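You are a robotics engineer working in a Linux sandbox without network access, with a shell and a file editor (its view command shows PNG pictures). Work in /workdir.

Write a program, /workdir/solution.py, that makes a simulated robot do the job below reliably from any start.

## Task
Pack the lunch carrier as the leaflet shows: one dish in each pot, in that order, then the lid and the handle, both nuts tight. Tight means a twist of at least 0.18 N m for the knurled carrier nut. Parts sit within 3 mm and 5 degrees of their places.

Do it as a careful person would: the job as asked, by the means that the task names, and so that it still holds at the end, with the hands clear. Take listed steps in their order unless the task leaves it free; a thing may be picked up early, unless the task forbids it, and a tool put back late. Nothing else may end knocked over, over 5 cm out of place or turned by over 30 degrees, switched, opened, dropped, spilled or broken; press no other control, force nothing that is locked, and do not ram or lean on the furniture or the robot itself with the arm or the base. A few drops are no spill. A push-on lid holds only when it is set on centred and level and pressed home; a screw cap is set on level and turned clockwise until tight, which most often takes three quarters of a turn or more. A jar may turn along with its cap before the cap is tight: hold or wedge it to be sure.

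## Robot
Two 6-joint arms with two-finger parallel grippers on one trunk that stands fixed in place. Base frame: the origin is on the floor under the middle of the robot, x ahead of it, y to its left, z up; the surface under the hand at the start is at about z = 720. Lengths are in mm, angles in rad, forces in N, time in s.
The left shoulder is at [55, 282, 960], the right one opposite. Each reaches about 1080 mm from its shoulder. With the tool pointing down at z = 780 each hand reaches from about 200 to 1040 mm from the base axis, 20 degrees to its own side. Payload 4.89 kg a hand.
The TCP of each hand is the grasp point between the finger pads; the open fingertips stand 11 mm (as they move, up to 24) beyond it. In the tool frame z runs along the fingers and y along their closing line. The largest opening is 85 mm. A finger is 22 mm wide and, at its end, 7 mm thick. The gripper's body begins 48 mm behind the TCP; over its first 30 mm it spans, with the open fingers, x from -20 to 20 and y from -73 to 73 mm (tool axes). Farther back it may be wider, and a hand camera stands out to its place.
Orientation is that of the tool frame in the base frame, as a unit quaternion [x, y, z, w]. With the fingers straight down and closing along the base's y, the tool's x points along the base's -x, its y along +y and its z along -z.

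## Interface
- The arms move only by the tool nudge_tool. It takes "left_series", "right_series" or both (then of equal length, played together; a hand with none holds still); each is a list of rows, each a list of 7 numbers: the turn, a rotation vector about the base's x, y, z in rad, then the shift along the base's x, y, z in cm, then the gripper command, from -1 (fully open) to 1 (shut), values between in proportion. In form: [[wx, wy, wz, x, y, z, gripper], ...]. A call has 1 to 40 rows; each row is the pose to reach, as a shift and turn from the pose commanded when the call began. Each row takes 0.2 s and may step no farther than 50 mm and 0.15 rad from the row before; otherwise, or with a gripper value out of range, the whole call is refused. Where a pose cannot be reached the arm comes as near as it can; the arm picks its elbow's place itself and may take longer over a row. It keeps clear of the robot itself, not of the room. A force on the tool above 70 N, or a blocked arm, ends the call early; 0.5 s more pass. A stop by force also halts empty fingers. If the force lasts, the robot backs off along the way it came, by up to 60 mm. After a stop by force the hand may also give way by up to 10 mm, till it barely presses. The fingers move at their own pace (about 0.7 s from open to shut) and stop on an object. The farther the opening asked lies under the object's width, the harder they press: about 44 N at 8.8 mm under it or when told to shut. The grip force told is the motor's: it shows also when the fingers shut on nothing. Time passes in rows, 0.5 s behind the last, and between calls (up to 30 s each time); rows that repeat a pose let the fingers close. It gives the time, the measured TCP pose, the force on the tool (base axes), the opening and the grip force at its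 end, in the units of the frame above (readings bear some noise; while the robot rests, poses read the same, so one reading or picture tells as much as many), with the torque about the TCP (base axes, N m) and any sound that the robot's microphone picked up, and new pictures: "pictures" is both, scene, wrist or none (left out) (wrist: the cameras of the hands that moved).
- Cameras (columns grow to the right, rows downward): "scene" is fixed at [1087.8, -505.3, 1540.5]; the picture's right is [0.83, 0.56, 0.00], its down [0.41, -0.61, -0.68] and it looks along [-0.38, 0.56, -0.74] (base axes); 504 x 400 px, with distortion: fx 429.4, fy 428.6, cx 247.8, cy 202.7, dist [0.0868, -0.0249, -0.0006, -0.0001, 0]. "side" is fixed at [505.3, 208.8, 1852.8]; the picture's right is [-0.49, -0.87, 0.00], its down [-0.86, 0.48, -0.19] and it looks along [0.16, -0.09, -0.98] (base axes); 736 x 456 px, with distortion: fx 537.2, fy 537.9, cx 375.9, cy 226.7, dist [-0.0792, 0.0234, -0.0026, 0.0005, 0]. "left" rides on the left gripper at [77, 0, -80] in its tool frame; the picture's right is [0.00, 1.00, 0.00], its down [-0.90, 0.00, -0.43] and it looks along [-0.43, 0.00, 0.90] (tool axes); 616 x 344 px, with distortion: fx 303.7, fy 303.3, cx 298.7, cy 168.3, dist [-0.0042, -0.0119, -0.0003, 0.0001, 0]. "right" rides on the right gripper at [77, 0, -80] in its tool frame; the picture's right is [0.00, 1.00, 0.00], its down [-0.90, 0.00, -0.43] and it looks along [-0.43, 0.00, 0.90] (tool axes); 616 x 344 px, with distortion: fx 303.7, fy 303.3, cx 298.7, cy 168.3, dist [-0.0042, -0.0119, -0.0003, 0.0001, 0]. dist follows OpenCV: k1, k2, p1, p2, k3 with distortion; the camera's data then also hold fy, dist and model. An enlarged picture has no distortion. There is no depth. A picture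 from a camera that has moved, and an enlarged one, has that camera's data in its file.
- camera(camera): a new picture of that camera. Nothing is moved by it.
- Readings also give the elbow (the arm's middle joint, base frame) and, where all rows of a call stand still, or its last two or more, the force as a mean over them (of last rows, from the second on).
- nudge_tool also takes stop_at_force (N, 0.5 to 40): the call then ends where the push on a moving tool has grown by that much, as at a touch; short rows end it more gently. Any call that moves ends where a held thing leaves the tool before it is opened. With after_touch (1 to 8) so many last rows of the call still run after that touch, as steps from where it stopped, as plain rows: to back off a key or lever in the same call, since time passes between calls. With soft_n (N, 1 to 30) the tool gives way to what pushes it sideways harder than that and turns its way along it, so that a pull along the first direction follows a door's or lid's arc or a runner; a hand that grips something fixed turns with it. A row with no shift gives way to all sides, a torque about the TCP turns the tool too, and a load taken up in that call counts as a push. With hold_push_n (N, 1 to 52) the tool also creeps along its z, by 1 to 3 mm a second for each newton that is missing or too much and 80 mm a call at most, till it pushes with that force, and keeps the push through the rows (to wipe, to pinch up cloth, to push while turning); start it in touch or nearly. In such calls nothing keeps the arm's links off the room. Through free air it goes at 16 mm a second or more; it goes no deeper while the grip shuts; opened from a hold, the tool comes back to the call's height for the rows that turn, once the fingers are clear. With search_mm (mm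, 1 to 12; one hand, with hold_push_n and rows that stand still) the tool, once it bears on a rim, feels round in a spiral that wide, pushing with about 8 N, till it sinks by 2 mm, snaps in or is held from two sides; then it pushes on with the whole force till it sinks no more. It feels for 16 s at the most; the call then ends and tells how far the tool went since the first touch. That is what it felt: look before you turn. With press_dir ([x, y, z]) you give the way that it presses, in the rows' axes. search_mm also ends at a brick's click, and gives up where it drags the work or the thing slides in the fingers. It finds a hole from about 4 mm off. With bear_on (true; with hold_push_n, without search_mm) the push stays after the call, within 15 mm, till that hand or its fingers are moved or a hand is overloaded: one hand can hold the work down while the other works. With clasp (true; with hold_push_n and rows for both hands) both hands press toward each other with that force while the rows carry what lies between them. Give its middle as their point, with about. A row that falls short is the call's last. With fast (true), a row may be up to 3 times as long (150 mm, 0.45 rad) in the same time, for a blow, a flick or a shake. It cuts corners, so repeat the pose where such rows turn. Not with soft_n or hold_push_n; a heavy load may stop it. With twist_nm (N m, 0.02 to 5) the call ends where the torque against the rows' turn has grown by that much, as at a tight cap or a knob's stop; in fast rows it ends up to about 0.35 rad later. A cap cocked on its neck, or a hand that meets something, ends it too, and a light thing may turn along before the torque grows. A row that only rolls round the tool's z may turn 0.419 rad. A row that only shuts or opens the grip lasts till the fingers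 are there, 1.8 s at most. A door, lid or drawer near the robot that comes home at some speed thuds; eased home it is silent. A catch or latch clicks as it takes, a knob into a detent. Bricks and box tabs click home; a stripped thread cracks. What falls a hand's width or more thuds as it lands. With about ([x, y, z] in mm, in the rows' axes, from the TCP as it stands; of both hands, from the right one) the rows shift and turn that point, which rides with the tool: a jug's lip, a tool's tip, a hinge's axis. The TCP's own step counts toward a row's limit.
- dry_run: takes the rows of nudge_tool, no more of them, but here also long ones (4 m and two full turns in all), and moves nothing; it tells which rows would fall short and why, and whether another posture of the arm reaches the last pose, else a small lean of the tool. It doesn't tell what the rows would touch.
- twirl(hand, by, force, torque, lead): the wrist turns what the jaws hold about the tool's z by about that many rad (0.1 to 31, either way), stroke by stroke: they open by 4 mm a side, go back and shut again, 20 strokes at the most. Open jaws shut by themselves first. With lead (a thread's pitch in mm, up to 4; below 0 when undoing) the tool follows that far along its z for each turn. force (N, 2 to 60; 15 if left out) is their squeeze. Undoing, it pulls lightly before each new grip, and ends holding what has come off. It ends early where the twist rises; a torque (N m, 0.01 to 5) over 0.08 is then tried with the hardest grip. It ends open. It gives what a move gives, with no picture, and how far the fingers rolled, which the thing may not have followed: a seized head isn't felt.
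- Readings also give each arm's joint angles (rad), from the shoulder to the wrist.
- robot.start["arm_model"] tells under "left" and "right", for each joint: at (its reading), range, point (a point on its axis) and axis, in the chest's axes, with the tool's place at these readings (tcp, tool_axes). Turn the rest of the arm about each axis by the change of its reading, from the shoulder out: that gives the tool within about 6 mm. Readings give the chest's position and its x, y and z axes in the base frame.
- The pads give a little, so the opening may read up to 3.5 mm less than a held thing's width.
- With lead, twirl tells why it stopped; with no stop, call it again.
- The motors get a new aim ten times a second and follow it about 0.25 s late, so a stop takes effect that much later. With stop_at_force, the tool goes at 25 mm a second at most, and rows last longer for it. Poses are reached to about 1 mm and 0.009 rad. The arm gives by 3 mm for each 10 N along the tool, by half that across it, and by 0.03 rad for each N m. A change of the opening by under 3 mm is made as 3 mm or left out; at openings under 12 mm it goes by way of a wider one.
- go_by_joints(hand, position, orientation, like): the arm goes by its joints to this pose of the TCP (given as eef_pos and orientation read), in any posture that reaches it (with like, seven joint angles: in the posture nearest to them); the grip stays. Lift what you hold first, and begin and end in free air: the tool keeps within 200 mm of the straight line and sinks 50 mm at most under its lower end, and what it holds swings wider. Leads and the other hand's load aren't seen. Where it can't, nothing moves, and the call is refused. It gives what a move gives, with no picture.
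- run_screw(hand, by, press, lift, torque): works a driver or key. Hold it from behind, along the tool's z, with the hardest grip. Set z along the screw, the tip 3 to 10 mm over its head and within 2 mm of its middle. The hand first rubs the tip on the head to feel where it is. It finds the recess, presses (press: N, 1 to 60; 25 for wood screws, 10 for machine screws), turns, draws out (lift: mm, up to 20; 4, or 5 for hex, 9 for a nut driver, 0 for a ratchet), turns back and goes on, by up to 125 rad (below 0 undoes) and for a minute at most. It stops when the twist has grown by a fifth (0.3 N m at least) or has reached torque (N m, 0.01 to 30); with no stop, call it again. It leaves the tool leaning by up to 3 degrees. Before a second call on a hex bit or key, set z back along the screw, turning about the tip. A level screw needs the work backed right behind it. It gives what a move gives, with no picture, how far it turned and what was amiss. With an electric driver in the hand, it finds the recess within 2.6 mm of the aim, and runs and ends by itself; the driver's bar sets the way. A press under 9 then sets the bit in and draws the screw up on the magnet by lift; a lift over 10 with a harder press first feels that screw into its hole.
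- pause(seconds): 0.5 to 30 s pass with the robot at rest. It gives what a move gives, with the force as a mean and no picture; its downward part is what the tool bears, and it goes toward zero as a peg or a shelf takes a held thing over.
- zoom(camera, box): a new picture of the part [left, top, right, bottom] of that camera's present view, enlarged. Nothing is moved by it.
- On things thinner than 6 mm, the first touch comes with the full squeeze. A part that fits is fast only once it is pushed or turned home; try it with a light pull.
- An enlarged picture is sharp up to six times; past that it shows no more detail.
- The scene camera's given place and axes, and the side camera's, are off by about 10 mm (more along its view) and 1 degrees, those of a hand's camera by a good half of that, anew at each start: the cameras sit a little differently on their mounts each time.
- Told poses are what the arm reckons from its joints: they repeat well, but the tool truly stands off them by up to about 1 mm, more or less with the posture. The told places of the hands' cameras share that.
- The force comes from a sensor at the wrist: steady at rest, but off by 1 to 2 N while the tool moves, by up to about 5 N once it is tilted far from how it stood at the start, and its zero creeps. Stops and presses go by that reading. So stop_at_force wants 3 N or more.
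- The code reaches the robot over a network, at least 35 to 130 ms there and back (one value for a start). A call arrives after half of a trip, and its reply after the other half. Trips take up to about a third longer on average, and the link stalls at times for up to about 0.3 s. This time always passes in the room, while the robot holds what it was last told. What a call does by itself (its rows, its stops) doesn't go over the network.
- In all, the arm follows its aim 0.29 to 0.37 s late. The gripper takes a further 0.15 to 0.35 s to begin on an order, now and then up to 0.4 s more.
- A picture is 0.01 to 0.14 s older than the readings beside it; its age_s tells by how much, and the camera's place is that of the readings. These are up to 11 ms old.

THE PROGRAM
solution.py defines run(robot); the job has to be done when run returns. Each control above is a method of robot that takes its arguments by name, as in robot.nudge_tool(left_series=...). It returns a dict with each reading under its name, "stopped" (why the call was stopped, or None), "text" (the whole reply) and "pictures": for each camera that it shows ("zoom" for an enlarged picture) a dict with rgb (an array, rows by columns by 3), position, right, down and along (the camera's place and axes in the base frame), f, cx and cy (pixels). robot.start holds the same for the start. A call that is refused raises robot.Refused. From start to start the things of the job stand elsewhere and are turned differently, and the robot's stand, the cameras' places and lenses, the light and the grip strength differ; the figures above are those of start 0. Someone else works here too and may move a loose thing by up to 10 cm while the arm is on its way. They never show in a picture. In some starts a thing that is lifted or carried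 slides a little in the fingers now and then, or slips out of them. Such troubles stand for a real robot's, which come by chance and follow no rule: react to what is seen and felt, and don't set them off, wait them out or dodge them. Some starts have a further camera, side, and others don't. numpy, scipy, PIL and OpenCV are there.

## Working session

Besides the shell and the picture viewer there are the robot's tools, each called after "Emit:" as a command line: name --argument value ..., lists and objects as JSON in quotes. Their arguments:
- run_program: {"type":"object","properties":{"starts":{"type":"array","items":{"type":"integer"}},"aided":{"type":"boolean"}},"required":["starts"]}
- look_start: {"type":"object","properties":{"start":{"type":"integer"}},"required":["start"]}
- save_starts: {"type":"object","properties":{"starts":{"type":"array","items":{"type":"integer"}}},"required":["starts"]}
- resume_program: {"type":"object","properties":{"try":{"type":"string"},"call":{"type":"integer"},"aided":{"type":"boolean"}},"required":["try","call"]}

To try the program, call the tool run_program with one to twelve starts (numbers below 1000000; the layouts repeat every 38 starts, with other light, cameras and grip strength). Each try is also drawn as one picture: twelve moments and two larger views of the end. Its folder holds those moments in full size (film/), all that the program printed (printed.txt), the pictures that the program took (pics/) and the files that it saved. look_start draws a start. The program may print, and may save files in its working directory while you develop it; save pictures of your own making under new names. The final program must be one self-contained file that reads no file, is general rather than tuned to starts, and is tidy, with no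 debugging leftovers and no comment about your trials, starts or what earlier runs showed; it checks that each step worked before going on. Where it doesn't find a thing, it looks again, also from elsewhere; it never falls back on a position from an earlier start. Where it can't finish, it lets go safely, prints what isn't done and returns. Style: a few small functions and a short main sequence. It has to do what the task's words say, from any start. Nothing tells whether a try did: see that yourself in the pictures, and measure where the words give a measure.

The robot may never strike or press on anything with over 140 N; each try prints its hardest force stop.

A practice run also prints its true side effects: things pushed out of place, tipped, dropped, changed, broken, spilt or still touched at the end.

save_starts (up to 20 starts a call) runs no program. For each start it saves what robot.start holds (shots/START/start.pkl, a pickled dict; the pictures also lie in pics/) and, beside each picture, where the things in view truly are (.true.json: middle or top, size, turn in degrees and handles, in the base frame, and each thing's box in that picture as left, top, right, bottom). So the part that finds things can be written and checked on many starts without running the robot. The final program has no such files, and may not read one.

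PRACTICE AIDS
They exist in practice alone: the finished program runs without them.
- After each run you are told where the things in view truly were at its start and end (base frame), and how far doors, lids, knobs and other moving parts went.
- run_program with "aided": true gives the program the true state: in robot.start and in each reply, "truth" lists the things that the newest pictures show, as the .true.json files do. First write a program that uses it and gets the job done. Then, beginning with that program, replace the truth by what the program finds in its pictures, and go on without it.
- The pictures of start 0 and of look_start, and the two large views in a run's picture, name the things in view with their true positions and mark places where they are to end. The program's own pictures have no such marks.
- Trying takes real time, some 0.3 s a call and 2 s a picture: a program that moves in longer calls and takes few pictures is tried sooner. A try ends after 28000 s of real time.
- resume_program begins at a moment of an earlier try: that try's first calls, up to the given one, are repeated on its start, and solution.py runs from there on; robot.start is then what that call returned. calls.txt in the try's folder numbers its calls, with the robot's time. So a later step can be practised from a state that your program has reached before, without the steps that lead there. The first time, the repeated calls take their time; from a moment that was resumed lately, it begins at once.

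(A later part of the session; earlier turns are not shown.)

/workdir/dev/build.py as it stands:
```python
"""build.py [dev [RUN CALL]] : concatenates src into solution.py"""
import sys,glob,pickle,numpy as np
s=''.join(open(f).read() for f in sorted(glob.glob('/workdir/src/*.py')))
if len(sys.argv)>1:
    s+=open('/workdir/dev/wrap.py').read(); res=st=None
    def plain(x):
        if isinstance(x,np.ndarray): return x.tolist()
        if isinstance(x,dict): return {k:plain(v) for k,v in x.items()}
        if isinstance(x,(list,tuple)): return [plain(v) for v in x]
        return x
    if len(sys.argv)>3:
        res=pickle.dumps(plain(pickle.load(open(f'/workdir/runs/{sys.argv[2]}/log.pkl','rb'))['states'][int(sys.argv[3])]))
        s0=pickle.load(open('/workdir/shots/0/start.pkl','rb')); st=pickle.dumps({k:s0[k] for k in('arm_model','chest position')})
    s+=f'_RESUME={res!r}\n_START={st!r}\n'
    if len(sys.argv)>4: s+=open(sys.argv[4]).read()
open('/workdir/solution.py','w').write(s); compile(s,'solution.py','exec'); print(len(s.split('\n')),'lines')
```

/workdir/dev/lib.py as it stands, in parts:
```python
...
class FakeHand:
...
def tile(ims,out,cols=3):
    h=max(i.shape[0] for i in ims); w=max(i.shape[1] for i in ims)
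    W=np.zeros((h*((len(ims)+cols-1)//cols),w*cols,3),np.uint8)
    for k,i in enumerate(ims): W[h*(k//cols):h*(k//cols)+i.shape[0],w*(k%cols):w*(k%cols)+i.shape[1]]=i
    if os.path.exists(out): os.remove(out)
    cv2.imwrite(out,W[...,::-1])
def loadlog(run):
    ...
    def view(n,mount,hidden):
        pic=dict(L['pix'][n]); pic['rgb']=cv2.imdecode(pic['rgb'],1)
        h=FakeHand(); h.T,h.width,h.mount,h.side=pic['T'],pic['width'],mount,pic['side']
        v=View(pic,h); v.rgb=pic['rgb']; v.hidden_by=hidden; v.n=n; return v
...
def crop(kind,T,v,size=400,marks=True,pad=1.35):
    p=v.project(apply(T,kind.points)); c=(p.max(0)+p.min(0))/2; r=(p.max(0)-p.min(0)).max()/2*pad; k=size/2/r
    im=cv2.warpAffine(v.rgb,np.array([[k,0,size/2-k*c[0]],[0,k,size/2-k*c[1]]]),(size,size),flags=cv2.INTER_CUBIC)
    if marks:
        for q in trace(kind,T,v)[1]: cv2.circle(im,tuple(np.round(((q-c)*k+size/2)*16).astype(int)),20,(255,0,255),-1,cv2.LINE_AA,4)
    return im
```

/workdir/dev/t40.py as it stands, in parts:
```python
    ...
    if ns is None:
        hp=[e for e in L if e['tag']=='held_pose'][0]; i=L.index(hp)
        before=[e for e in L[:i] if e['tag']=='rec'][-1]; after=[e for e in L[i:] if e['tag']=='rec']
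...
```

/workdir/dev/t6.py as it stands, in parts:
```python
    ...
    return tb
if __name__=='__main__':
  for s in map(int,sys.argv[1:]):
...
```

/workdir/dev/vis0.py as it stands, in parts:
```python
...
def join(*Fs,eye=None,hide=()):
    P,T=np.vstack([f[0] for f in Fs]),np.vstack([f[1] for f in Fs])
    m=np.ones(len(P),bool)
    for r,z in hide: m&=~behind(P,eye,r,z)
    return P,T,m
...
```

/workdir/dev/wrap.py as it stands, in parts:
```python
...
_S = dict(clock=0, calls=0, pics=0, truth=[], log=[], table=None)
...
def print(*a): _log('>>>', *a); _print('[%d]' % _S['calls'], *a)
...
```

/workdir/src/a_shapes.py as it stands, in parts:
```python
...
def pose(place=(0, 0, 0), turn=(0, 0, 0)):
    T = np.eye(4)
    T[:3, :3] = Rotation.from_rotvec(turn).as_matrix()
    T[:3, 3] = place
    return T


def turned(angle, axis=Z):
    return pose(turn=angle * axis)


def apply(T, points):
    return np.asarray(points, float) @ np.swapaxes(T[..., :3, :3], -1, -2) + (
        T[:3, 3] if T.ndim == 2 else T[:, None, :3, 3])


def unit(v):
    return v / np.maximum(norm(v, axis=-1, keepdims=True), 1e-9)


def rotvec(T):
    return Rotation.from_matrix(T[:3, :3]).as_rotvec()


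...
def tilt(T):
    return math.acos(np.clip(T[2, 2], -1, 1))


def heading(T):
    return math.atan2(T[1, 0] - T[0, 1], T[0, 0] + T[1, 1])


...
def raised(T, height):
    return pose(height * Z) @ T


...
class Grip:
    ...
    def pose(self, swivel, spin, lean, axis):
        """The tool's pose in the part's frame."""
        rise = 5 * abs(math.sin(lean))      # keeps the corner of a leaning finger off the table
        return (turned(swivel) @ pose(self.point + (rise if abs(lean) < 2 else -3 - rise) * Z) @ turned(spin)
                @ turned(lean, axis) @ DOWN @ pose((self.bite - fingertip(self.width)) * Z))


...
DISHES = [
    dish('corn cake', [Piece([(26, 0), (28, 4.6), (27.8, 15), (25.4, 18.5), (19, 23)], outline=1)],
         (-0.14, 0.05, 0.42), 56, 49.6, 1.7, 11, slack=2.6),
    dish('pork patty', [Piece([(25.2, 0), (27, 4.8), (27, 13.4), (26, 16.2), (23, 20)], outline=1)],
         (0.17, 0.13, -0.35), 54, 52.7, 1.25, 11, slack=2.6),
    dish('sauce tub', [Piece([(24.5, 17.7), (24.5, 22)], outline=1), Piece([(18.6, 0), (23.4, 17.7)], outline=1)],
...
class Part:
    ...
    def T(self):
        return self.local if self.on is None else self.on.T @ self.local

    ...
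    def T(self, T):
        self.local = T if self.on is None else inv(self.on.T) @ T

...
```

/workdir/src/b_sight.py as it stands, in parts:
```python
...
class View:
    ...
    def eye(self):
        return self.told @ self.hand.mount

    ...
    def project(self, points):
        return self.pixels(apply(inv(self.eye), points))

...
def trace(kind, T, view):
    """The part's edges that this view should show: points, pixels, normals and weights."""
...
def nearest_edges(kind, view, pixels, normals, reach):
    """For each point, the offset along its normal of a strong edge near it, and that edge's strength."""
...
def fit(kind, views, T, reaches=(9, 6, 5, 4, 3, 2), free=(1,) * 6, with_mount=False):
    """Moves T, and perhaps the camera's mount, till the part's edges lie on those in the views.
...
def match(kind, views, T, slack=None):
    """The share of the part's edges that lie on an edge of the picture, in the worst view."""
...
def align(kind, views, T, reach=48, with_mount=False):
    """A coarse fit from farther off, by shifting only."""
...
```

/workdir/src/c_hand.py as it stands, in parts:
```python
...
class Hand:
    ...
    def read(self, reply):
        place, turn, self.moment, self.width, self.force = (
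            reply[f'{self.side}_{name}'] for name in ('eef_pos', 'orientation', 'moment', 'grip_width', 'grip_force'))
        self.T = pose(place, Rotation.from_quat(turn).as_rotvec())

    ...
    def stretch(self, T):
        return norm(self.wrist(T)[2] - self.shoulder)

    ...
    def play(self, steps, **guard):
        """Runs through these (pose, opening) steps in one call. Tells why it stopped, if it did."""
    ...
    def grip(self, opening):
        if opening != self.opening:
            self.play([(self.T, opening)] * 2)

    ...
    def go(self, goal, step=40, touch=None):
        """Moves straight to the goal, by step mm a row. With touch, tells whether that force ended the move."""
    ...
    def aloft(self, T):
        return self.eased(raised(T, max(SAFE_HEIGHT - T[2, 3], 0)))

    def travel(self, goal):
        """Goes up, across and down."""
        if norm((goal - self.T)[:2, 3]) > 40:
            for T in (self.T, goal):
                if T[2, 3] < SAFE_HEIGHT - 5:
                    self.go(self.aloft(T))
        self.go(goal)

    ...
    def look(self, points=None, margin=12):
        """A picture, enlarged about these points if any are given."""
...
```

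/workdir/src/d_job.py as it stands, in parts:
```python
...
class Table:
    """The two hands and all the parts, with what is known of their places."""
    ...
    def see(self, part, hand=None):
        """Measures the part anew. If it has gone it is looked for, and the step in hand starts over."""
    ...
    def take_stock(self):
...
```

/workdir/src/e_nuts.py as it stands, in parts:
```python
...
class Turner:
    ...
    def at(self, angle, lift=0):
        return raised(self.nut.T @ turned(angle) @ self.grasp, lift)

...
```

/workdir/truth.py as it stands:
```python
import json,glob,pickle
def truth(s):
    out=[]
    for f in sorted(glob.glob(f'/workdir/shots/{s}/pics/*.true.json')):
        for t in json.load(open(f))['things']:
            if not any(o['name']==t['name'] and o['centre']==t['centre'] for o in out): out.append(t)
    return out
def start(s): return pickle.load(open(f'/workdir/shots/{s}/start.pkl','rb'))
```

```bash
cd /workdir; cat > dev/t41.py <<'E'
from lib import *
import sys,re
def strainfit(kind,views,T):
    p=np.zeros(6)
    def M(p):
        S=np.eye(4); S[0,0]+=p[2]/54; S[1,1]+=p[3]/54; S[0,1]=S[1,0]=p[4]/54
        return pose((p[0],p[1],p[5]))@T@S
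    for reach in (12,9,6,4,3,2):
        data=[]
        for v in views:
            pts,px,nn,w=trace(kind,M(p),v)
            off,st=nearest_edges(kind,v,px,nn,reach)
            data.append((v,pts,px+off[:,None]*nn,nn,np.sqrt(w*np.minimum(st/.08,1))))
        f=lambda q:np.concatenate([w*np.sum((v.project(apply(M(q),pts))-tg)*nn,1) for v,pts,tg,nn,w in data]+[q[5:]*3])
        p=least_squares(f,p,loss='soft_l1').x
    ev,V=np.linalg.eigh([[p[2],p[4]],[p[4],p[3]]])
    return p,ev,math.degrees(math.atan2(V[1,0],V[0,0]))%180,match(kind,views,M(p),1.5)
if __name__=='__main__':
  for run in sorted(os.listdir('runs')):
    if not re.match(sys.argv[1],run) or not os.path.exists(f'runs/{run}/log.pkl'): continue
    L=loadlog(run); txt=open(f'runs/{run}/log.txt').read()
    pin=[(int(m[1]),m[2]) for m in re.finditer(r'\[ *(\d+).*pinch \d+ (.*)',txt)]
    for K in DISHES:
        es=[e for e in L if e['K'] is K and e['tag']=='rec' and e['t'] and e['t']['tilt']<3 and len(e['views'])==2]
        hp=[e['n'] for e in L if e['K'] is K and e['tag']=='held_pose']
        if not es or not hp: continue
        out=[]; last=None
        first=[e for e in es if e['n']<hp[0]][-1:]
        pins=[p for p in pin if any(0<e['n']-p[0]<45 for e in es)]
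        sel=first+[min((e for e in es if e['n']>p[0]),key=lambda e:e['n']) for p in pins]
        for e,p0 in zip(sel,[None]*len(first)+pins):
            c=np.array(e['t']['centre']); T=pose((c[0],c[1],c[2]-e['t']['size'][2]/2))
            p,ev,a,q=strainfit(K,e['get'](),T)
            out.append('%s[%.1f %.1f @%.0f q%.2f sz%s]'%('' if p0 is None else p0[1].replace('opening ','').replace('width ','').replace('force ','').replace('calls ','c')+' ',*ev,a,q,e['t']['size'][:2]))
        print(run[:3],run[9:],K.name[:4],' '.join(out))
E
PYTHONPATH=dev:$PYTHONPATH python dev/t41.py '03[02]' | sort -k3,3 -s
```

```text
030 71 corn [-0.4 0.0 @13 q0.83 sz[56.0, 56.0]] 49.6 49.1 2.0 c7 [-0.6 -0.0 @17 q0.90 sz[56.0, 56.0]] 49.6 49.7 2.1 c7 [-0.3 0.2 @42 q0.93 sz[56.0, 56.0]] 49.6 49.1 2.0 c7 [-0.6 -0.1 @42 q0.98 sz[56.0, 56.0]]
030 73 corn [-0.4 -0.2 @15 q0.96 sz[56.0, 56.0]] 49.6 50.4 2.1 c7 [-0.5 0.1 @60 q0.97 sz[56.0, 56.0]]
032 191 corn [-0.0 0.3 @46 q0.96 sz[56.0, 56.0]] 49.6 49.3 2.2 c7 [-0.8 0.1 @45 q0.96 sz[56.0, 56.0]]
032 193 corn [-0.2 -0.0 @14 q0.99 sz[56.0, 56.0]] 49.6 49.6 3.3 c7 [-0.4 -0.0 @42 q0.97 sz[56.0, 56.0]]
032 194 corn [-0.0 0.4 @17 q0.99 sz[56.0, 56.0]] 48.6 47.3 1.9 c21 [-2.9 -0.5 @113 q0.96 sz[56.0, 56.0]] 49.1 47.6 1.7 c14 [-3.8 -1.0 @55 q0.93 sz[56.0, 56.0]] 49.1 47.3 1.9 c14 [-3.6 -1.3 @78 q0.98 sz[56.0, 56.0]]
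032 195 corn [0.0 0.4 @46 q0.99 sz[56.0, 56.0]] 49.6 49.1 2.1 c7 [-0.6 0.0 @27 q0.99 sz[56.0, 56.0]]
032 196 corn 49.6 48.9 2.0 c7 [-0.6 -0.1 @42 q0.97 sz[56.0, 56.0]]
032 197 corn 49.6 49.6 2.5 c7 [-0.4 -0.0 @32 q0.98 sz[56.0, 56.0]]
032 198 corn 49.6 49.1 2.0 c7 [-0.6 0.0 @21 q0.96 sz[56.0, 56.0]]
032 206 corn 49.6 49.7 2.0 c7 [-0.7 -0.1 @30 q0.94 sz[56.0, 56.0]]
032 208 corn [-0.2 -0.1 @47 q0.93 sz[56.0, 56.0]] 48.1 48.7 1.7 c28 [-2.6 0.1 @53 q0.99 sz[56.0, 56.0]]
032 215 corn [-0.2 0.1 @42 q0.99 sz[56.0, 56.0]] 49.6 50.5 2.5 c7 [-0.4 -0.0 @41 q0.98 sz[56.0, 56.0]]
032 221 corn [0.2 0.6 @26 q1.00 sz[56.0, 56.0]] 49.6 50.5 2.1 c7 [-0.7 0.0 @39 q0.98 sz[56.0, 56.0]]
032 222 corn [-0.6 -0.3 @34 q0.92 sz[56.0, 56.0]] 49.6 49.2 3.1 c7 [-0.4 -0.0 @40 q0.96 sz[56.0, 56.0]]
030 71 flan [0.3 0.6 @168 q0.91 sz[54.0, 54.0]] 47.0 46.8 2.0 c7 [-5.7 -2.5 @174 q0.57 sz[54.0, 54.0]]
030 73 flan 47.0 48.5 2.9 c7 [-4.5 -2.9 @56 q0.49 sz[54.0, 54.0]]
032 193 flan 47.0 47.5 2.9 c7 [-6.4 -3.1 @171 q0.49 sz[54.0, 54.0]]
032 195 flan 47.0 46.7 2.9 c7 [-6.6 -3.8 @5 q0.55 sz[54.0, 54.0]]
032 196 flan [0.1 0.4 @156 q0.96 sz[54.0, 54.0]] 44.5 44.4 1.4 c42 [-6.4 -2.7 @70 q0.64 sz[54.0, 54.0]] 46.5 44.4 2.3 c14 [-20.6 -7.7 @177 q0.45 sz[54.0, 54.0]]
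032 197 flan [0.2 0.4 @155 q0.95 sz[54.0, 54.0]] 47.0 47.4 3.9 c7 [-4.1 -3.7 @106 q0.52 sz[54.0, 54.0]]
032 198 flan [0.2 0.4 @152 q0.98 sz[54.0, 54.0]] 47.0 47.5 2.2 c7 [-5.7 -2.5 @176 q0.59 sz[54.0, 54.0]]
032 206 flan 47.0 47.5 2.4 c7 [-6.8 -3.5 @17 q0.53 sz[54.0, 54.0]]
032 215 flan [0.1 0.3 @146 q0.98 sz[54.0, 54.0]] 47.0 47.9 2.8 c7 [-5.4 -2.5 @167 q0.53 sz[54.0, 54.0]]
032 221 flan [0.3 0.4 @125 q0.92 sz[54.0, 54.0]] 47.0 47.9 2.1 c7 [-3.8 -0.4 @41 q0.62 sz[54.0, 54.0]]
032 222 flan [-0.2 0.2 @150 q0.95 sz[54.0, 54.0]] 47.0 47.2 2.8 c7 [-6.0 -3.2 @25 q0.52 sz[54.0, 54.0]]
030 71 pork [-0.3 0.3 @42 q1.00 sz[54.0, 54.0]] 51.7 52.0 1.8 c15 [-0.9 -0.5 @23 q0.95 sz[54.0, 54.0]]
030 73 pork [-0.3 0.0 @47 q1.00 sz[54.0, 54.0]] 51.7 52.1 1.4 c15 [-0.8 -0.4 @27 q0.98 sz[54.0, 54.0]]
032 191 pork [-0.6 0.3 @45 q0.98 sz[54.0, 54.0]] 47.7 48.0 1.6 c55 [-5.8 -0.6 @60 q0.99 sz[54.0, 54.0]] 50.7 50.9 2.4 c25 [-5.1 -0.2 @60 q1.00 sz[54.0, 54.0]] 48.2 48.3 1.2 c50 [-5.2 -0.6 @137 q0.98 sz[54.0, 54.0]]
032 193 pork [-0.6 -0.4 @48 q0.99 sz[54.0, 54.0]] 52.2 51.1 3.9 c10 [-0.7 -0.5 @35 q0.90 sz[54.0, 54.0]]
032 195 pork [-0.7 0.4 @39 q0.98 sz[54.0, 54.0]] 51.7 51.6 1.5 c15 [-1.1 -0.5 @39 q0.97 sz[54.0, 54.0]]
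032 196 pork 50.7 50.7 2.5 c25 [-0.9 -0.4 @25 q0.98 sz[54.0, 54.0]]
032 197 pork [-0.6 0.3 @37 q0.99 sz[54.0, 54.0]] 52.2 51.8 1.7 c10 [-0.9 -0.5 @35 q0.99 sz[54.0, 54.0]]
032 198 pork [-0.6 0.3 @40 q0.99 sz[54.0, 54.0]] 51.7 52.1 1.7 c15 [-1.3 -0.7 @25 q0.95 sz[54.0, 54.0]]
032 206 pork [-0.4 -0.1 @39 q0.86 sz[54.0, 54.0]] 52.2 52.3 1.4 c10 [-0.5 -0.3 @10 q0.93 sz[54.0, 54.0]]
032 215 pork [-0.3 0.2 @34 q0.99 sz[54.0, 54.0]] 51.2 51.5 1.9 c20 [-0.3 -0.3 @48 q0.99 sz[54.0, 54.0]]
032 221 pork [-0.6 0.3 @40 q0.97 sz[54.0, 54.0]] 51.7 52.1 1.3 c15 [-0.9 -0.4 @37 q0.97 sz[54.0, 54.0]]
032 222 pork [-0.3 0.2 @44 q1.00 sz[54.0, 54.0]] 52.2 52.0 1.5 c10 [-0.5 -0.3 @49 q0.98 sz[54.0, 54.0]]
030 71 sauc 47.2 48.0 3.2 c5 [-1.4 -0.8 @17 q0.84 sz[49.0, 49.0]]
030 73 sauc [-0.4 -0.0 @70 q0.90 sz[49.0, 49.0]] 47.2 48.1 3.0 c5 [-0.7 -0.4 @51 q0.94 sz[49.0, 49.0]]
032 193 sauc [-0.1 0.0 @57 q0.92 sz[49.0, 49.0]] 46.7 47.2 2.0 c10 [-1.4 -0.5 @122 q0.87 sz[49.0, 49.0]]
032 195 sauc [-0.3 0.3 @32 q0.89 sz[49.0, 49.0]] 47.2 47.5 3.1 c5 [-1.5 -0.6 @18 q0.87 sz[49.0, 49.0]]
032 196 sauc [-0.9 -0.3 @16 q0.91 sz[49.0, 49.0]] 47.2 48.0 2.8 c5 [-0.8 -0.4 @12 q0.96 sz[49.0, 49.0]]
032 197 sauc [-0.3 0.4 @13 q0.86 sz[49.0, 49.0]] 47.2 48.0 2.5 c5 [-1.4 -0.5 @7 q0.94 sz[49.0, 49.0]]
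032 198 sauc [-0.4 -0.3 @180 q0.93 sz[49.0, 49.0]] 47.2 47.5 3.7 c5 [-1.5 -0.5 @175 q0.93 sz[49.0, 49.0]]
032 206 sauc 47.2 48.0 1.7 c5 [-0.6 -0.5 @50 q0.93 sz[49.0, 49.0]]
032 215 sauc 47.2 47.9 1.8 c5 [-1.2 -0.4 @164 q0.95 sz[49.0, 49.0]]
032 221 sauc 47.2 47.5 2.8 c5 [-1.2 -0.7 @6 q0.83 sz[49.0, 49.0]]
032 222 sauc 47.2 48.4 3.6 c5 [-1.7 -0.7 @2 q0.88 sz[49.0, 49.0]]
```

```bash
cd /workdir; cat > dev/t42.py <<'E'
from lib import *
import t41,re
from t41 import strainfit
ims=[]
for run in sorted(os.listdir('runs')):
    if not re.match('03[02]',run): continue
    L=loadlog(run); K=DISHES[3]
    hp=[e['n'] for e in L if e['K'] is K and e['tag']=='held_pose']
    if not hp: continue
    es=[e for e in L if e['K'] is K and e['tag']=='rec' and e['n']>hp[0] and len(e['views'])==2]
    e=es[0]; print(run,e['t']['size'],e['t']['centre'],apply(e['T'],K.middle),'%.2f'%e['score'],np.degrees(tilt(e['T'])).round(1))
    c=np.array(e['t']['centre']); T=pose((c[0]+.5,c[1],c[2]-10.5))
    ims.append(crop(K,T,e['get']()[0],330,pad=1.4))
tile(ims,'o41.png',4)
E
PYTHONPATH=dev:$PYTHONPATH python dev/t42.py
```

```text
030_start71 [54.0, 54.0, 20.0] [804.0, 91.0, 854.0] [804.25  90.85 854.08] 0.92 0.0
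030_start73 [54.0, 54.0, 20.0] [841.0, 44.0, 854.0] [842.04  44.56 854.26] 0.79 0.0
032_start193 [54.0, 54.0, 20.0] [796.0, 131.0, 854.0] [796.15 131.5  852.61] 0.87 0.0
032_start195 [54.0, 54.0, 20.0] [755.0, -6.0, 854.0] [753.84  -5.93 853.27] 0.76 0.0
032_start196 [54.0, 54.0, 20.0] [857.0, -7.0, 854.0] [859.68  -6.63 849.11] 0.71 1.8
032_start197 [54.0, 54.0, 20.0] [809.0, 44.0, 854.0] [810.35  43.31 853.69] 0.92 0.0
032_start198 [54.0, 54.0, 20.0] [755.0, 145.0, 854.0] [754.59 145.02 853.31] 0.97 0.0
032_start206 [54.0, 54.0, 20.0] [806.0, 150.0, 854.0] [805.29 149.8  852.99] 0.76 0.0
032_start215 [54.0, 54.0, 20.0] [856.0, 62.0, 854.0] [856.65  62.89 854.65] 0.93 0.0
032_start221 [54.0, 54.0, 20.0] [753.0, 42.0, 854.0] [753.51  42.12 853.78] 0.90 0.0
032_start222 [54.0, 54.0, 20.0] [807.0, 0.0, 854.0] [805.85  -0.17 853.2 ] 0.85 0.0
```

View /workdir/o41.png

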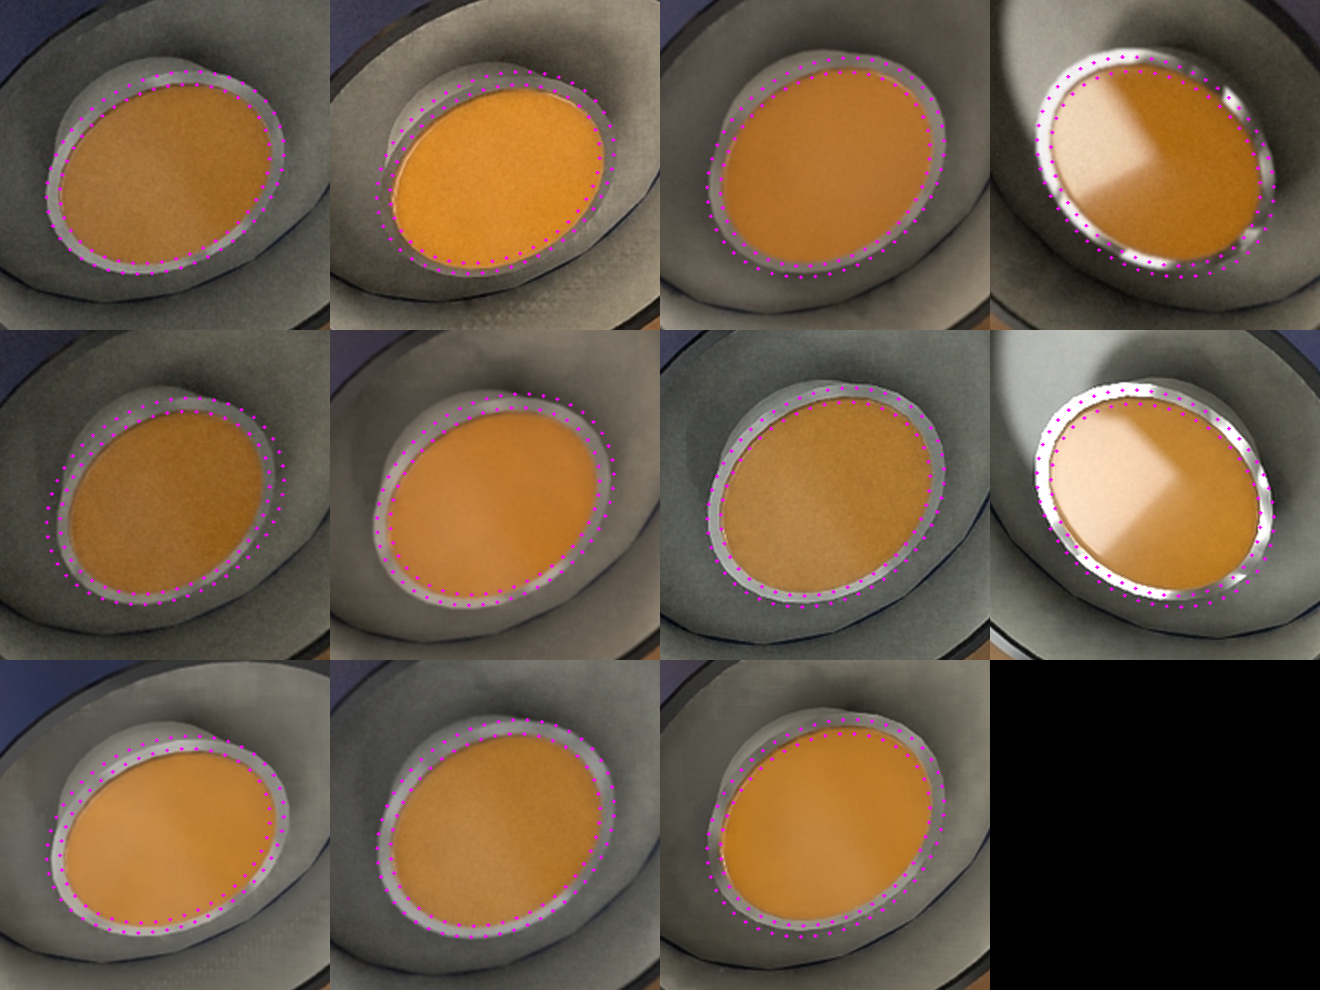

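```bash
cd /workdir
sed -n 232,240p runs/032_start191/calls.txt | cut -c1-200; sed -n 166,173p runs/032_start194/calls.txt | cut -c1-200;  sed -n 509,516p runs/032_start196/calls.txt | cut -c1-200
cat > dev/xbase.py <<'E'

def strain_of(kind, view, T, across):
    p = np.zeros(4); R = turned(math.atan2(across[1], across[0]) - heading(T))
    def M(p): return pose((p[0], p[1], 0)) @ T @ R @ np.diag([1 + p[2] / kind.grip.width, 1 + p[3] / kind.grip.width, 1, 1])
    for reach in (14, 10, 7, 4, 3, 2) if kind is not DISHES[3] else (5, 4, 3, 2):
        pts, px, nn, w = trace(kind, M(p), view); off, st = nearest_edges(kind, view, px, nn, reach)
        tg, w = px + off[:, None] * nn, np.sqrt(w * np.minimum(st / .08, 1))
        p = least_squares(lambda q: w * np.sum((view.project(apply(M(q), pts)) - tg) * nn, 1), p, loss='soft_l1').x
    return p
class Lab:
    def __init__(s, robot, index, side, place):
        s.robot = robot; s.table = Table(robot); s.table.take_stock(); s.hand = s.table.hands[side == 'right']; s.side = side
        s.part = s.table.dishes[index]; s.kind = s.part.kind; s.part.T = pose(place); s.at = s.hand.T; s.hand.opening = s.hand.width
        s.zero = 0; s.zero = s.dent(); print('zero', s.zero)
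    def dent(s):
        v = s.hand.look(s.part.points); p = strain_of(s.kind, v, s.part.T, s.hand.T[:3, 1])
        s.part.T = pose((p[0], p[1], 0)) @ s.part.T
        return round(-p[2] - s.zero, 1)
    def forces(s, n=4):
        f = []
        for _ in range(n): s.hand.read(s.robot.pause(seconds=0.5)); f.append(s.hand.force)
        return np.mean(f)
E
cat dev/xbase.py > dev/x7.py; cat >> dev/x7.py <<'E'
def _run(robot):
    lab = Lab(robot, 1, 'right', (745.3, -405.8, 733.1)); hand = lab.hand
    for k, (by, force) in enumerate([(-0.15, 2), (-0.15, 2), (-0.3, 2), (-0.15, 3), (-1.5, 2)]):
        hand.grip(58)
        t0 = _S['clock']
        try: r = robot.twirl(hand='right', by=by, force=force, lead=-1)
        except robot.Refused as e: print('refused', e); continue
        hand.read(r)
        print(k, by, force, 'dt %.1f' % (_S['clock'] - t0), [l for l in r['text'].split('\n') if not l.startswith(('left', 'chest', 'right_j', 'right j', 'right_el'))])
        print('   force', lab.forces(), 'w', hand.width, 'dz', (hand.T - lab.at)[:3, 3])
        hand.opening = hand.width; hand.load = None
        hand.go(pose(lab.at[:3, 3]) @ pose(turn=rotvec(hand.T)), step=2); print('   down', lab.forces(2), hand.width)
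        hand.grip(70); hand.go(lab.at); print('   dent', lab.dent())
E
python dev/build.py dev 032_start191 220 dev/x7.py
```

```text
232 376.0 s nudge_tool
233 376.1 s zoom
234 377.2 s nudge_tool
235 380.4 s nudge_tool
236 382.5 s nudge_tool
237 384.6 s nudge_tool
238 385.7 s pause
239 386.8 s pause
240 387.8 s pause
166 263.9 s nudge_tool
167 264.0 s zoom
168 265.1 s nudge_tool
169 268.2 s nudge_tool
170 270.3 s nudge_tool
171 271.9 s nudge_tool
172 274.0 s nudge_tool
173 275.8 s nudge_tool
509 817.8 s nudge_tool
510 817.8 s zoom
511 819.0 s nudge_tool
512 822.2 s nudge_tool
513 824.7 s nudge_tool
514 826.6 s nudge_tool
515 828.7 s nudge_tool
516 830.5 s nudge_tool
1477 lines
```

Emit:
resume_program --try "032_start191" --call 236

```text
start 191: the program ran to its end; ended at 477 s after 63 calls; force stops 0; side effects: carrier patty broken; picture: runs/033_start191/film.png
truly, at the start (base frame, mm): lunch carrier frame middle [790.0, -1.0, 816.0], turned -89.0 degrees; carrier pot middle [865.0, 224.0, 749.0], turned 30.0 degrees; thick corn cake middle [612.0, -414.0, 740.0], turned 150.0 degrees; carrier pot middle [634.0, 165.0, 749.0], turned 0.0 degrees; pork patty middle [745.0, -406.0, 745.0], turned -107.0 degrees; carrier pot middle [822.0, 445.0, 748.0], turned 146.0 degrees; green sauce tub middle [807.0, -286.0, 745.0], turned 99.0 degrees; carrier pot middle [660.0, 351.0, 749.0], turned -89.0 degrees; little caramel flan middle [728.0, -312.0, 744.0], turned -79.0 degrees; carrier lid middle [672.0, -168.0, 744.0], turned -89.0 degrees; carrier handle middle [655.0, -4.0, 760.0], turned -89.0 degrees; knurled carrier nut middle [893.0, 76.0, 730.0], turned -137.0 degrees; knurled carrier nut middle [853.0, -123.0, 738.0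], turned 88.0 degrees; green serving mat middle [748.0, -347.0, 732.0], turned -89.0 degrees; lunch board middle [740.0, -2.0, 725.0], turned -89.0 degrees
truly, at the end (base frame, mm): lunch carrier frame middle [790.0, -1.0, 816.0], turned -89.0 degrees; carrier pot middle [790.0, -1.0, 789.0], turned -89.0 degrees; thick corn cake middle [790.0, -2.0, 752.0], turned 122.0 degrees; carrier pot middle [790.0, -1.0, 755.0], turned 92.0 degrees; pork patty middle [745.0, -407.0, 745.0], turned -18.0 degrees; carrier pot middle [822.0, 445.0, 748.0], turned 146.0 degrees; green sauce tub middle [807.0, -285.0, 745.0], turned 99.0 degrees; carrier pot middle [660.0, 351.0, 749.0], turned -89.0 degrees; little caramel flan middle [728.0, -311.0, 744.0], turned -79.0 degrees; carrier lid middle [672.0, -168.0, 744.0], turned -89.0 degrees; carrier handle middle [655.0, -4.0, 760.0], turned -89.0 degrees; knurled carrier nut middle [893.0, 76.0, 730.0], turned -137.0 degrees; knurled carrier nut middle [853.0, -123.0, 738.0], turned 88.0 degrees; green serving mat middle [749.0, -346.0, 732.0], turned -89.0 degrees; lunch board middle [740.0, -2.0, 725.0], turned -89.0 degrees
[1] zero 0.2
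[3] 0 -0.15 2 dt 6.0 ['clock: 389.9', 'right_eef_pos: [745.4, -405.5, 759.8]', 'right_orientation: [-0.078, 0.997, 0.001, -0.001]', 'right_wrist_force: [0.2, 0.3, -0.4]', 'right_mean force: [0.34, 0.22, -0.43]', 'right_moment: [-0.03, 0.01, 0.0]', 'right_grip_width: 34.7', 'right_grip_force: 0.0', 'fingers rolled: -0.157', 'strokes: 1']
[7]    force 0.1 w 34.7 dz [0.  0.4 1.5]
[10]    down 0.1 34.7
[13]    dent 4.8
[15] 1 -0.15 2 dt 5.6 ['clock: 407.8', 'right_eef_pos: [745.4, -405.8, 757.7]', 'right_orientation: [-0.078, 0.997, 0.0, -0.001]', 'right_wrist_force: [0.4, 0.3, -0.1]', 'right_mean force: [0.52, 0.1, -0.1]', 'right_moment: [-0.03, 0.02, 0.01]', 'right_grip_width: 34.4', 'right_grip_force: 0.0', 'fingers rolled: -0.157', 'strokes: 1']
[19]    force 0.025 w 34.4 dz [ 0.   0.1 -0.6]
[22]    down 0.05 34.4
[25]    dent 3.4
[27] 2 -0.3 2 dt 5.9 ['clock: 426.0', 'right_eef_pos: [745.1, -406.2, 758.0]', 'right_orientation: [-0.149, 0.989, 0.001, -0.001]', 'right_wrist_force: [0.3, 0.1, -0.2]', 'right_mean force: [0.09, 0.17, -0.31]', 'right_moment: [0.01, 0.02, -0.01]', 'right_grip_width: 34.4', 'right_grip_force: 0.0', 'fingers rolled: -0.297', 'strokes: 1']
[31]    force 0.05 w 34.4 dz [-0.3 -0.3 -0.3]
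[34]    down 0.05 34.4
[37]    dent -3.6
[39] 3 -0.15 3 dt 5.6 ['clock: 444.1', 'right_eef_pos: [745.3, -405.7, 758.4]', 'right_orientation: [-0.078, 0.997, 0.001, -0.001]', 'right_wrist_force: [0.0, 0.3, -0.3]', 'right_mean force: [0.08, 0.37, -0.35]', 'right_moment: [-0.04, -0.03, -0.01]', 'right_grip_width: 34.4', 'right_grip_force: 0.0', 'fingers rolled: -0.157', 'strokes: 1']
[43]    force 0.07500000000000001 w 34.4 dz [-0.1  0.2  0.1]
[46]    down 0.1 34.4
[49]    dent -3.4
[51] 4 -1.5 2 dt 8.0 ['clock: 464.2', 'right_eef_pos: [745.0, -405.0, 758.4]', 'right_orientation: [-0.686, 0.728, 0.0, 0.002]', 'right_wrist_force: [0.3, 0.5, -0.6]', 'right_mean force: [0.33, 0.61, -0.54]', 'right_moment: [-0.04, 0.01, -0.01]', 'right_grip_width: 34.4', 'right_grip_force: 0.1', 'fingers rolled: -1.501', 'strokes: 2']
[55]    force 0.025 w 34.4 dz [-0.4  0.9  0.1]
[58]    down 0.0 34.4
[61]    dent 0.3
[61] END 477 s
```

```bash
cd /workdir
cat dev/xbase.py > dev/x8.py; cat >> dev/x8.py <<'E'
def _run(robot):
    lab = Lab(robot, 1, 'right', (745.3, -405.8, 733.1)); hand = lab.hand; W = 54
    for k, over in enumerate([0.7, 1.0, 1.3] * 3 + [1.5] * 6 + [1.8] * 6):
        hand.play([(lab.at, W + 4)] * 2); st = hand.play([(lab.at, W - over)] * 5); w = hand.width
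        f = lab.forces(4)
        hand.play([(lab.at, 68)] * 6); d = lab.dent()
        print(k, 'over', over, 'w %.1f %.1f' % (w - W, hand.width), 'F %.2f' % f, '!' if st else '', 'dent', d)
        if d > 1.2: W = 54 - d
        if d > 3: break
E
python dev/build.py dev 032_start191 220 dev/x8.py
```

```text
1473 lines
```

Emit:
resume_program --try "032_start191" --call 236

```text
start 191: the program ran to its end; ended at 502 s after 99 calls; force stops 0; side effects: carrier patty broken; picture: runs/034_start191/film.png
truly, at the start (base frame, mm): lunch carrier frame middle [790.0, -1.0, 816.0], turned -89.0 degrees; carrier pot middle [865.0, 224.0, 749.0], turned 30.0 degrees; thick corn cake middle [612.0, -414.0, 740.0], turned 150.0 degrees; carrier pot middle [634.0, 165.0, 749.0], turned 0.0 degrees; pork patty middle [745.0, -406.0, 745.0], turned -107.0 degrees; carrier pot middle [822.0, 445.0, 748.0], turned 146.0 degrees; green sauce tub middle [807.0, -286.0, 745.0], turned 99.0 degrees; carrier pot middle [660.0, 351.0, 749.0], turned -89.0 degrees; little caramel flan middle [728.0, -312.0, 744.0], turned -79.0 degrees; carrier lid middle [672.0, -168.0, 744.0], turned -89.0 degrees; carrier handle middle [655.0, -4.0, 760.0], turned -89.0 degrees; knurled carrier nut middle [893.0, 76.0, 730.0], turned -137.0 degrees; knurled carrier nut middle [853.0, -123.0, 738.0], turned 88.0 degrees; green serving mat middle [748.0, -347.0, 732.0], turned -89.0 degrees; lunch board middle [740.0, -2.0, 725.0], turned -89.0 degrees
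truly, at the end (base frame, mm): lunch carrier frame middle [790.0, -1.0, 816.0], turned -89.0 degrees; carrier pot middle [790.0, -1.0, 789.0], turned -89.0 degrees; carrier pot middle [790.0, -1.0, 755.0], turned 92.0 degrees; pork patty middle [745.0, -406.0, 745.0], turned -108.0 degrees; carrier pot middle [822.0, 446.0, 748.0], turned 146.0 degrees; green sauce tub middle [807.0, -286.0, 745.0], turned 99.0 degrees; carrier pot middle [660.0, 351.0, 749.0], turned -89.0 degrees; little caramel flan middle [728.0, -312.0, 744.0], turned -79.0 degrees; carrier lid middle [672.0, -168.0, 744.0], turned -89.0 degrees; carrier handle middle [655.0, -4.0, 760.0], turned -89.0 degrees; knurled carrier nut middle [893.0, 76.0, 730.0], turned -137.0 degrees; knurled carrier nut middle [853.0, -123.0, 738.0], turned 88.0 degrees; green serving mat middle [748.0, -347.0, 732.0], turned -89.0 degrees; lunch board middle [740.0, -2.0, 725.0], turned -89.0 degrees
[1] zero 0.0
[9] 0 over 0.7 w -0.9 68.0 F 0.47  dent 0.2
[17] 1 over 1.0 w -0.9 67.2 F 0.60  dent 0.3
[25] 2 over 1.3 w -1.2 67.5 F 1.10  dent 0.2
[33] 3 over 0.7 w -1.2 67.5 F 1.05  dent 0.2
[41] 4 over 1.0 w -0.9 68.0 F 0.62  dent 0.1
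[49] 5 over 1.3 w -1.5 67.2 F 1.70  dent 0.3
[57] 6 over 0.7 w -0.4 67.5 F 0.55  dent 0.2
[65] 7 over 1.0 w -1.2 67.5 F 0.85  dent 0.3
[73] 8 over 1.3 w -0.9 68.0 F 1.30  dent 0.3
[81] 9 over 1.5 w -1.5 67.2 F 1.50  dent 0.2
[89] 10 over 1.5 w -1.2 67.5 F 1.12  dent 0.3
[97] 11 over 1.5 w -1.5 68.5 F 0.10 ! dent 4.9
[97] END 502 s
```

```bash
cd /workdir
cat dev/xbase.py > dev/x9.py; cat >> dev/x9.py <<'E'
def _run(robot):
    lab = Lab(robot, 1, 'right', (745.3, -405.8, 733.1)); hand = lab.hand; W = 54; at = lab.at
    up = raised(at, 40); hand.go(up, step=10)
    for total, n in ((1, 1), (1.4, 1), (1.7, 1), (2.5, 1), (1, 4), (2, 8), (4, 12), (5, 12), (7.3, 20)):
        hand.play([(up, 70)] * 3); hand.play([(up, 60)] * 3); w0 = hand.width
        hand.play([(up, 60 - total * (i + 1) / n) for i in range(n)] + [(up, 60 - total)] * 4)
        print('ramp', total, n, w0, hand.width)
    hand.play([(up, 70)] * 3); hand.play([(up, 60)] * 3); out = [hand.width]
    for i in range(8): hand.play([(up, 60 - 0.8 * (i + 1))] * 4); out.append(hand.width)
    print('calls of 0.8', out)
    # wedge
    for gap in (52, 51):
        hand.grip(62); hand.go(at, step=4); hand.play([(at, 53.8)] * 4); hand.play([(at, 60)] * 4)
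        hand.go(raised(at, 20), step=5); hand.play([(hand.T, gap)] * 4); z0 = robot.pause(seconds=0.5)['right_wrist_force'][2]; out = []
        for h in np.arange(18, -0.1, -1.5):
            hand.play([(raised(at, h), gap)] * 3); r = robot.pause(seconds=0.5); hand.read(r); fz = r['right_wrist_force'][2] - z0
            out.append('%.1f(%.1f):%.1f/%.1f' % (h, hand.T[2, 3] - at[2, 3], fz, hand.force))
            if fz > 5: break
        print('wedge', gap, ' '.join(out))
        hand.play([(hand.T, 68)] * 4); hand.go(at, step=3); print('dent', lab.dent())
E
python dev/build.py dev 032_start191 220 dev/x9.py
```

```text
1484 lines
```

Emit:
resume_program --try "032_start191" --call 236

```text
start 191: the program ran to its end; ended at 547 s after 113 calls; force stops 0; side effects: none; picture: runs/035_start191/film.png
truly, at the start (base frame, mm): lunch carrier frame middle [790.0, -1.0, 816.0], turned -89.0 degrees; carrier pot middle [865.0, 224.0, 749.0], turned 30.0 degrees; thick corn cake middle [612.0, -414.0, 740.0], turned 150.0 degrees; carrier pot middle [634.0, 165.0, 749.0], turned 0.0 degrees; pork patty middle [745.0, -406.0, 745.0], turned -107.0 degrees; carrier pot middle [822.0, 445.0, 748.0], turned 146.0 degrees; green sauce tub middle [807.0, -286.0, 745.0], turned 99.0 degrees; carrier pot middle [660.0, 351.0, 749.0], turned -89.0 degrees; little caramel flan middle [728.0, -312.0, 744.0], turned -79.0 degrees; carrier lid middle [672.0, -168.0, 744.0], turned -89.0 degrees; carrier handle middle [655.0, -4.0, 760.0], turned -89.0 degrees; knurled carrier nut middle [893.0, 76.0, 730.0], turned -137.0 degrees; knurled carrier nut middle [853.0, -123.0, 738.0], turned 88.0 degrees; green serving mat middle [748.0, -347.0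, 732.0], turned -89.0 degrees; lunch board middle [740.0, -2.0, 725.0], turned -89.0 degrees
truly, at the end (base frame, mm): lunch carrier frame middle [790.0, -1.0, 816.0], turned -89.0 degrees; carrier pot middle [790.0, -1.0, 789.0], turned -89.0 degrees; carrier pot middle [790.0, -1.0, 755.0], turned 92.0 degrees; pork patty middle [744.0, -406.0, 745.0], turned -108.0 degrees; carrier pot middle [822.0, 445.0, 748.0], turned 146.0 degrees; green sauce tub middle [807.0, -286.0, 745.0], turned 99.0 degrees; carrier pot middle [660.0, 351.0, 749.0], turned -89.0 degrees; little caramel flan middle [728.0, -312.0, 744.0], turned -79.0 degrees; carrier lid middle [672.0, -168.0, 744.0], turned -89.0 degrees; carrier handle middle [655.0, -4.0, 760.0], turned -89.0 degrees; knurled carrier nut middle [893.0, 76.0, 730.0], turned -137.0 degrees; knurled carrier nut middle [853.0, -123.0, 738.0], turned 88.0 degrees; green serving mat middle [748.0, -347.0, 732.0], turned -89.0 degrees; lunch board middle [740.0, -2.0, 725.0], turned -89.0 degrees
[1] zero 0.0
[5] ramp 1 1 60.0 60.0
[8] ramp 1.4 1 60.0 60.0
[11] ramp 1.7 1 60.0 57.3
[14] ramp 2.5 1 60.0 57.3
[17] ramp 1 4 60.0 60.0
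[20] ramp 2 8 60.0 56.8
[23] ramp 4 12 60.0 56.8
[26] ramp 5 12 60.0 54.1
[29] ramp 7.3 20 60.0 54.1
[39] calls of 0.8 [60.0, 60.0, 60.0, 56.8, 56.8, 56.8, 54.1, 54.1, 54.1]
[72] wedge 52 18.0(17.8):0.2/0.0 16.5(16.2):0.2/0.2 15.0(15.3):0.0/0.1 13.5(13.3):0.4/0.1 12.0(12.5):0.1/0.0 10.5(10.3):0.3/0.1 9.0(8.6):1.0/0.0 7.5(7.8):0.3/0.1 6.0(5.7):0.6/0.2 4.5(4.8):0.4/0.1 3.0(2.9):0.7/1.0 1.5(1.6):0.1/0.8 0.0(0.3):2.2/1.4
[75] dent 0.3
[108] wedge 51 18.0(17.7):0.1/0.1 16.5(16.7):0.9/0.0 15.0(15.6):0.6/0.2 13.5(12.9):0.2/0.0 12.0(12.2):0.2/0.2 10.5(11.1):0.2/0.1 9.0(8.8):0.0/0.5 7.5(6.6):1.4/1.3 6.0(6.0):1.8/1.4 4.5(4.3):1.8/1.8 3.0(3.5):2.3/2.0 1.5(1.8):3.0/3.0 0.0(-0.3):4.4/4.1
[111] dent 0.2
[111] END 547 s
```

```bash
cd /workdir
cat >> dev/xbase.py <<'E'
    def goto(s, index, lean=0):
        hand, table = s.hand, s.table; s.part = part = table.dishes[index]; s.kind = kind = part.kind
        hand.grip(kind.grip.wide); hand.go(raised(hand.T, 40), step=10); hand.go(hand.aloft(hand.T)); hand.grip(85)
        table.see(part, hand); part.T = part.T @ turned(-heading(part.T)); s.at = part.T @ kind.grip.pose(0, 0, lean, Y)
        hand.grip(kind.grip.wide); hand.travel(raised(s.at, 40)); hand.go(s.at, step=4, touch=4); s.zero = 0; s.zero = s.dent()
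        print(kind.name, part.T[:3, 3], 'tilt', tilt(part.T), 'zero', s.zero, 'stretch', hand.stretch(s.at))
    def wedge(s, gap, hs, limit=5, at=None):
        hand, robot = s.hand, s.robot; at = s.at if at is None else at; W = s.kind.grip.width
        hand.go(raised(at, hs[0] + 3), step=5); hand.play([(hand.T, gap)] * 4); f0 = np.array(robot.pause(seconds=0.5)[s.side + '_wrist_force']); out = []
        for h in hs:
            st = hand.play([(raised(at, h), gap)] * 3); r = robot.pause(seconds=0.5); hand.read(r); f = r[s.side + '_wrist_force'] - f0
            out.append('%.1f:%.1f/%.1f%s' % (h, f[2], hand.force, '!' if st else ''))
            if f[2] > limit: break
        print('wedge', gap, hand.width, ' '.join(out))
    def shake(s):
        hand = s.hand; at = hand.T; out = [s.forces()]
        hand.go(raised(at, 15), step=5); out.append(s.forces(2))
        for d in ((0, 0, 60), (-160, 0, 60), (-160, 0, 220), (-160, 0, 60), (0, 0, 60), (0, 0, 15)):
            if hand.force > 0.15: hand.go(pose(d) @ at)
        out.append(s.forces()); print('   shake', np.round(out, 1), 'slide', s.slide())
        if out[-1] < 0.2: hand.grip(s.kind.grip.wide)
        hand.go(at, step=2, touch=4)
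    def slide(s):
        part = s.part; T0 = part.T; v = s.hand.look(); guess = s.hand.T @ inv(s.at) @ T0
        T = fit(s.kind, [v], align(s.kind, [v], guess, 24), free=(0, 0, 0, 1, 1, 1)); e = v.eye[:3, 3]; m = apply(guess, s.kind.middle)
        return (e + unit(apply(T, s.kind.middle) - e) * norm(m - e) - m).round(1)
    def off(s):
        s.hand.play([(s.hand.T, s.kind.grip.wide)] * 4); s.hand.go(s.at, step=3); print('   dent', s.dent(), s.part.T[:3, 3])
E
cat dev/xbase.py > dev/x10.py; cat >> dev/x10.py <<'E'
def _run(robot):
    lab = Lab(robot, 1, 'right', (745.3, -405.8, 733.1)); hand = lab.hand
    lab.wedge(51.5, [12, 8, 4, 2, 0, -1.5]); lab.shake(); lab.off()
    lab.goto(3)
    for gap in (52.5, 50, 47.5):
        lab.wedge(gap, np.arange(16.5, -0.1, -1.5)); lab.off()
    lab.goto(2)
    for gap in (48, 47.2):
        lab.wedge(gap, np.arange(18, -0.1, -1.5)); lab.off()
E
python dev/build.py dev 032_start191 220 dev/x10.py
```

```text
1501 lines
```

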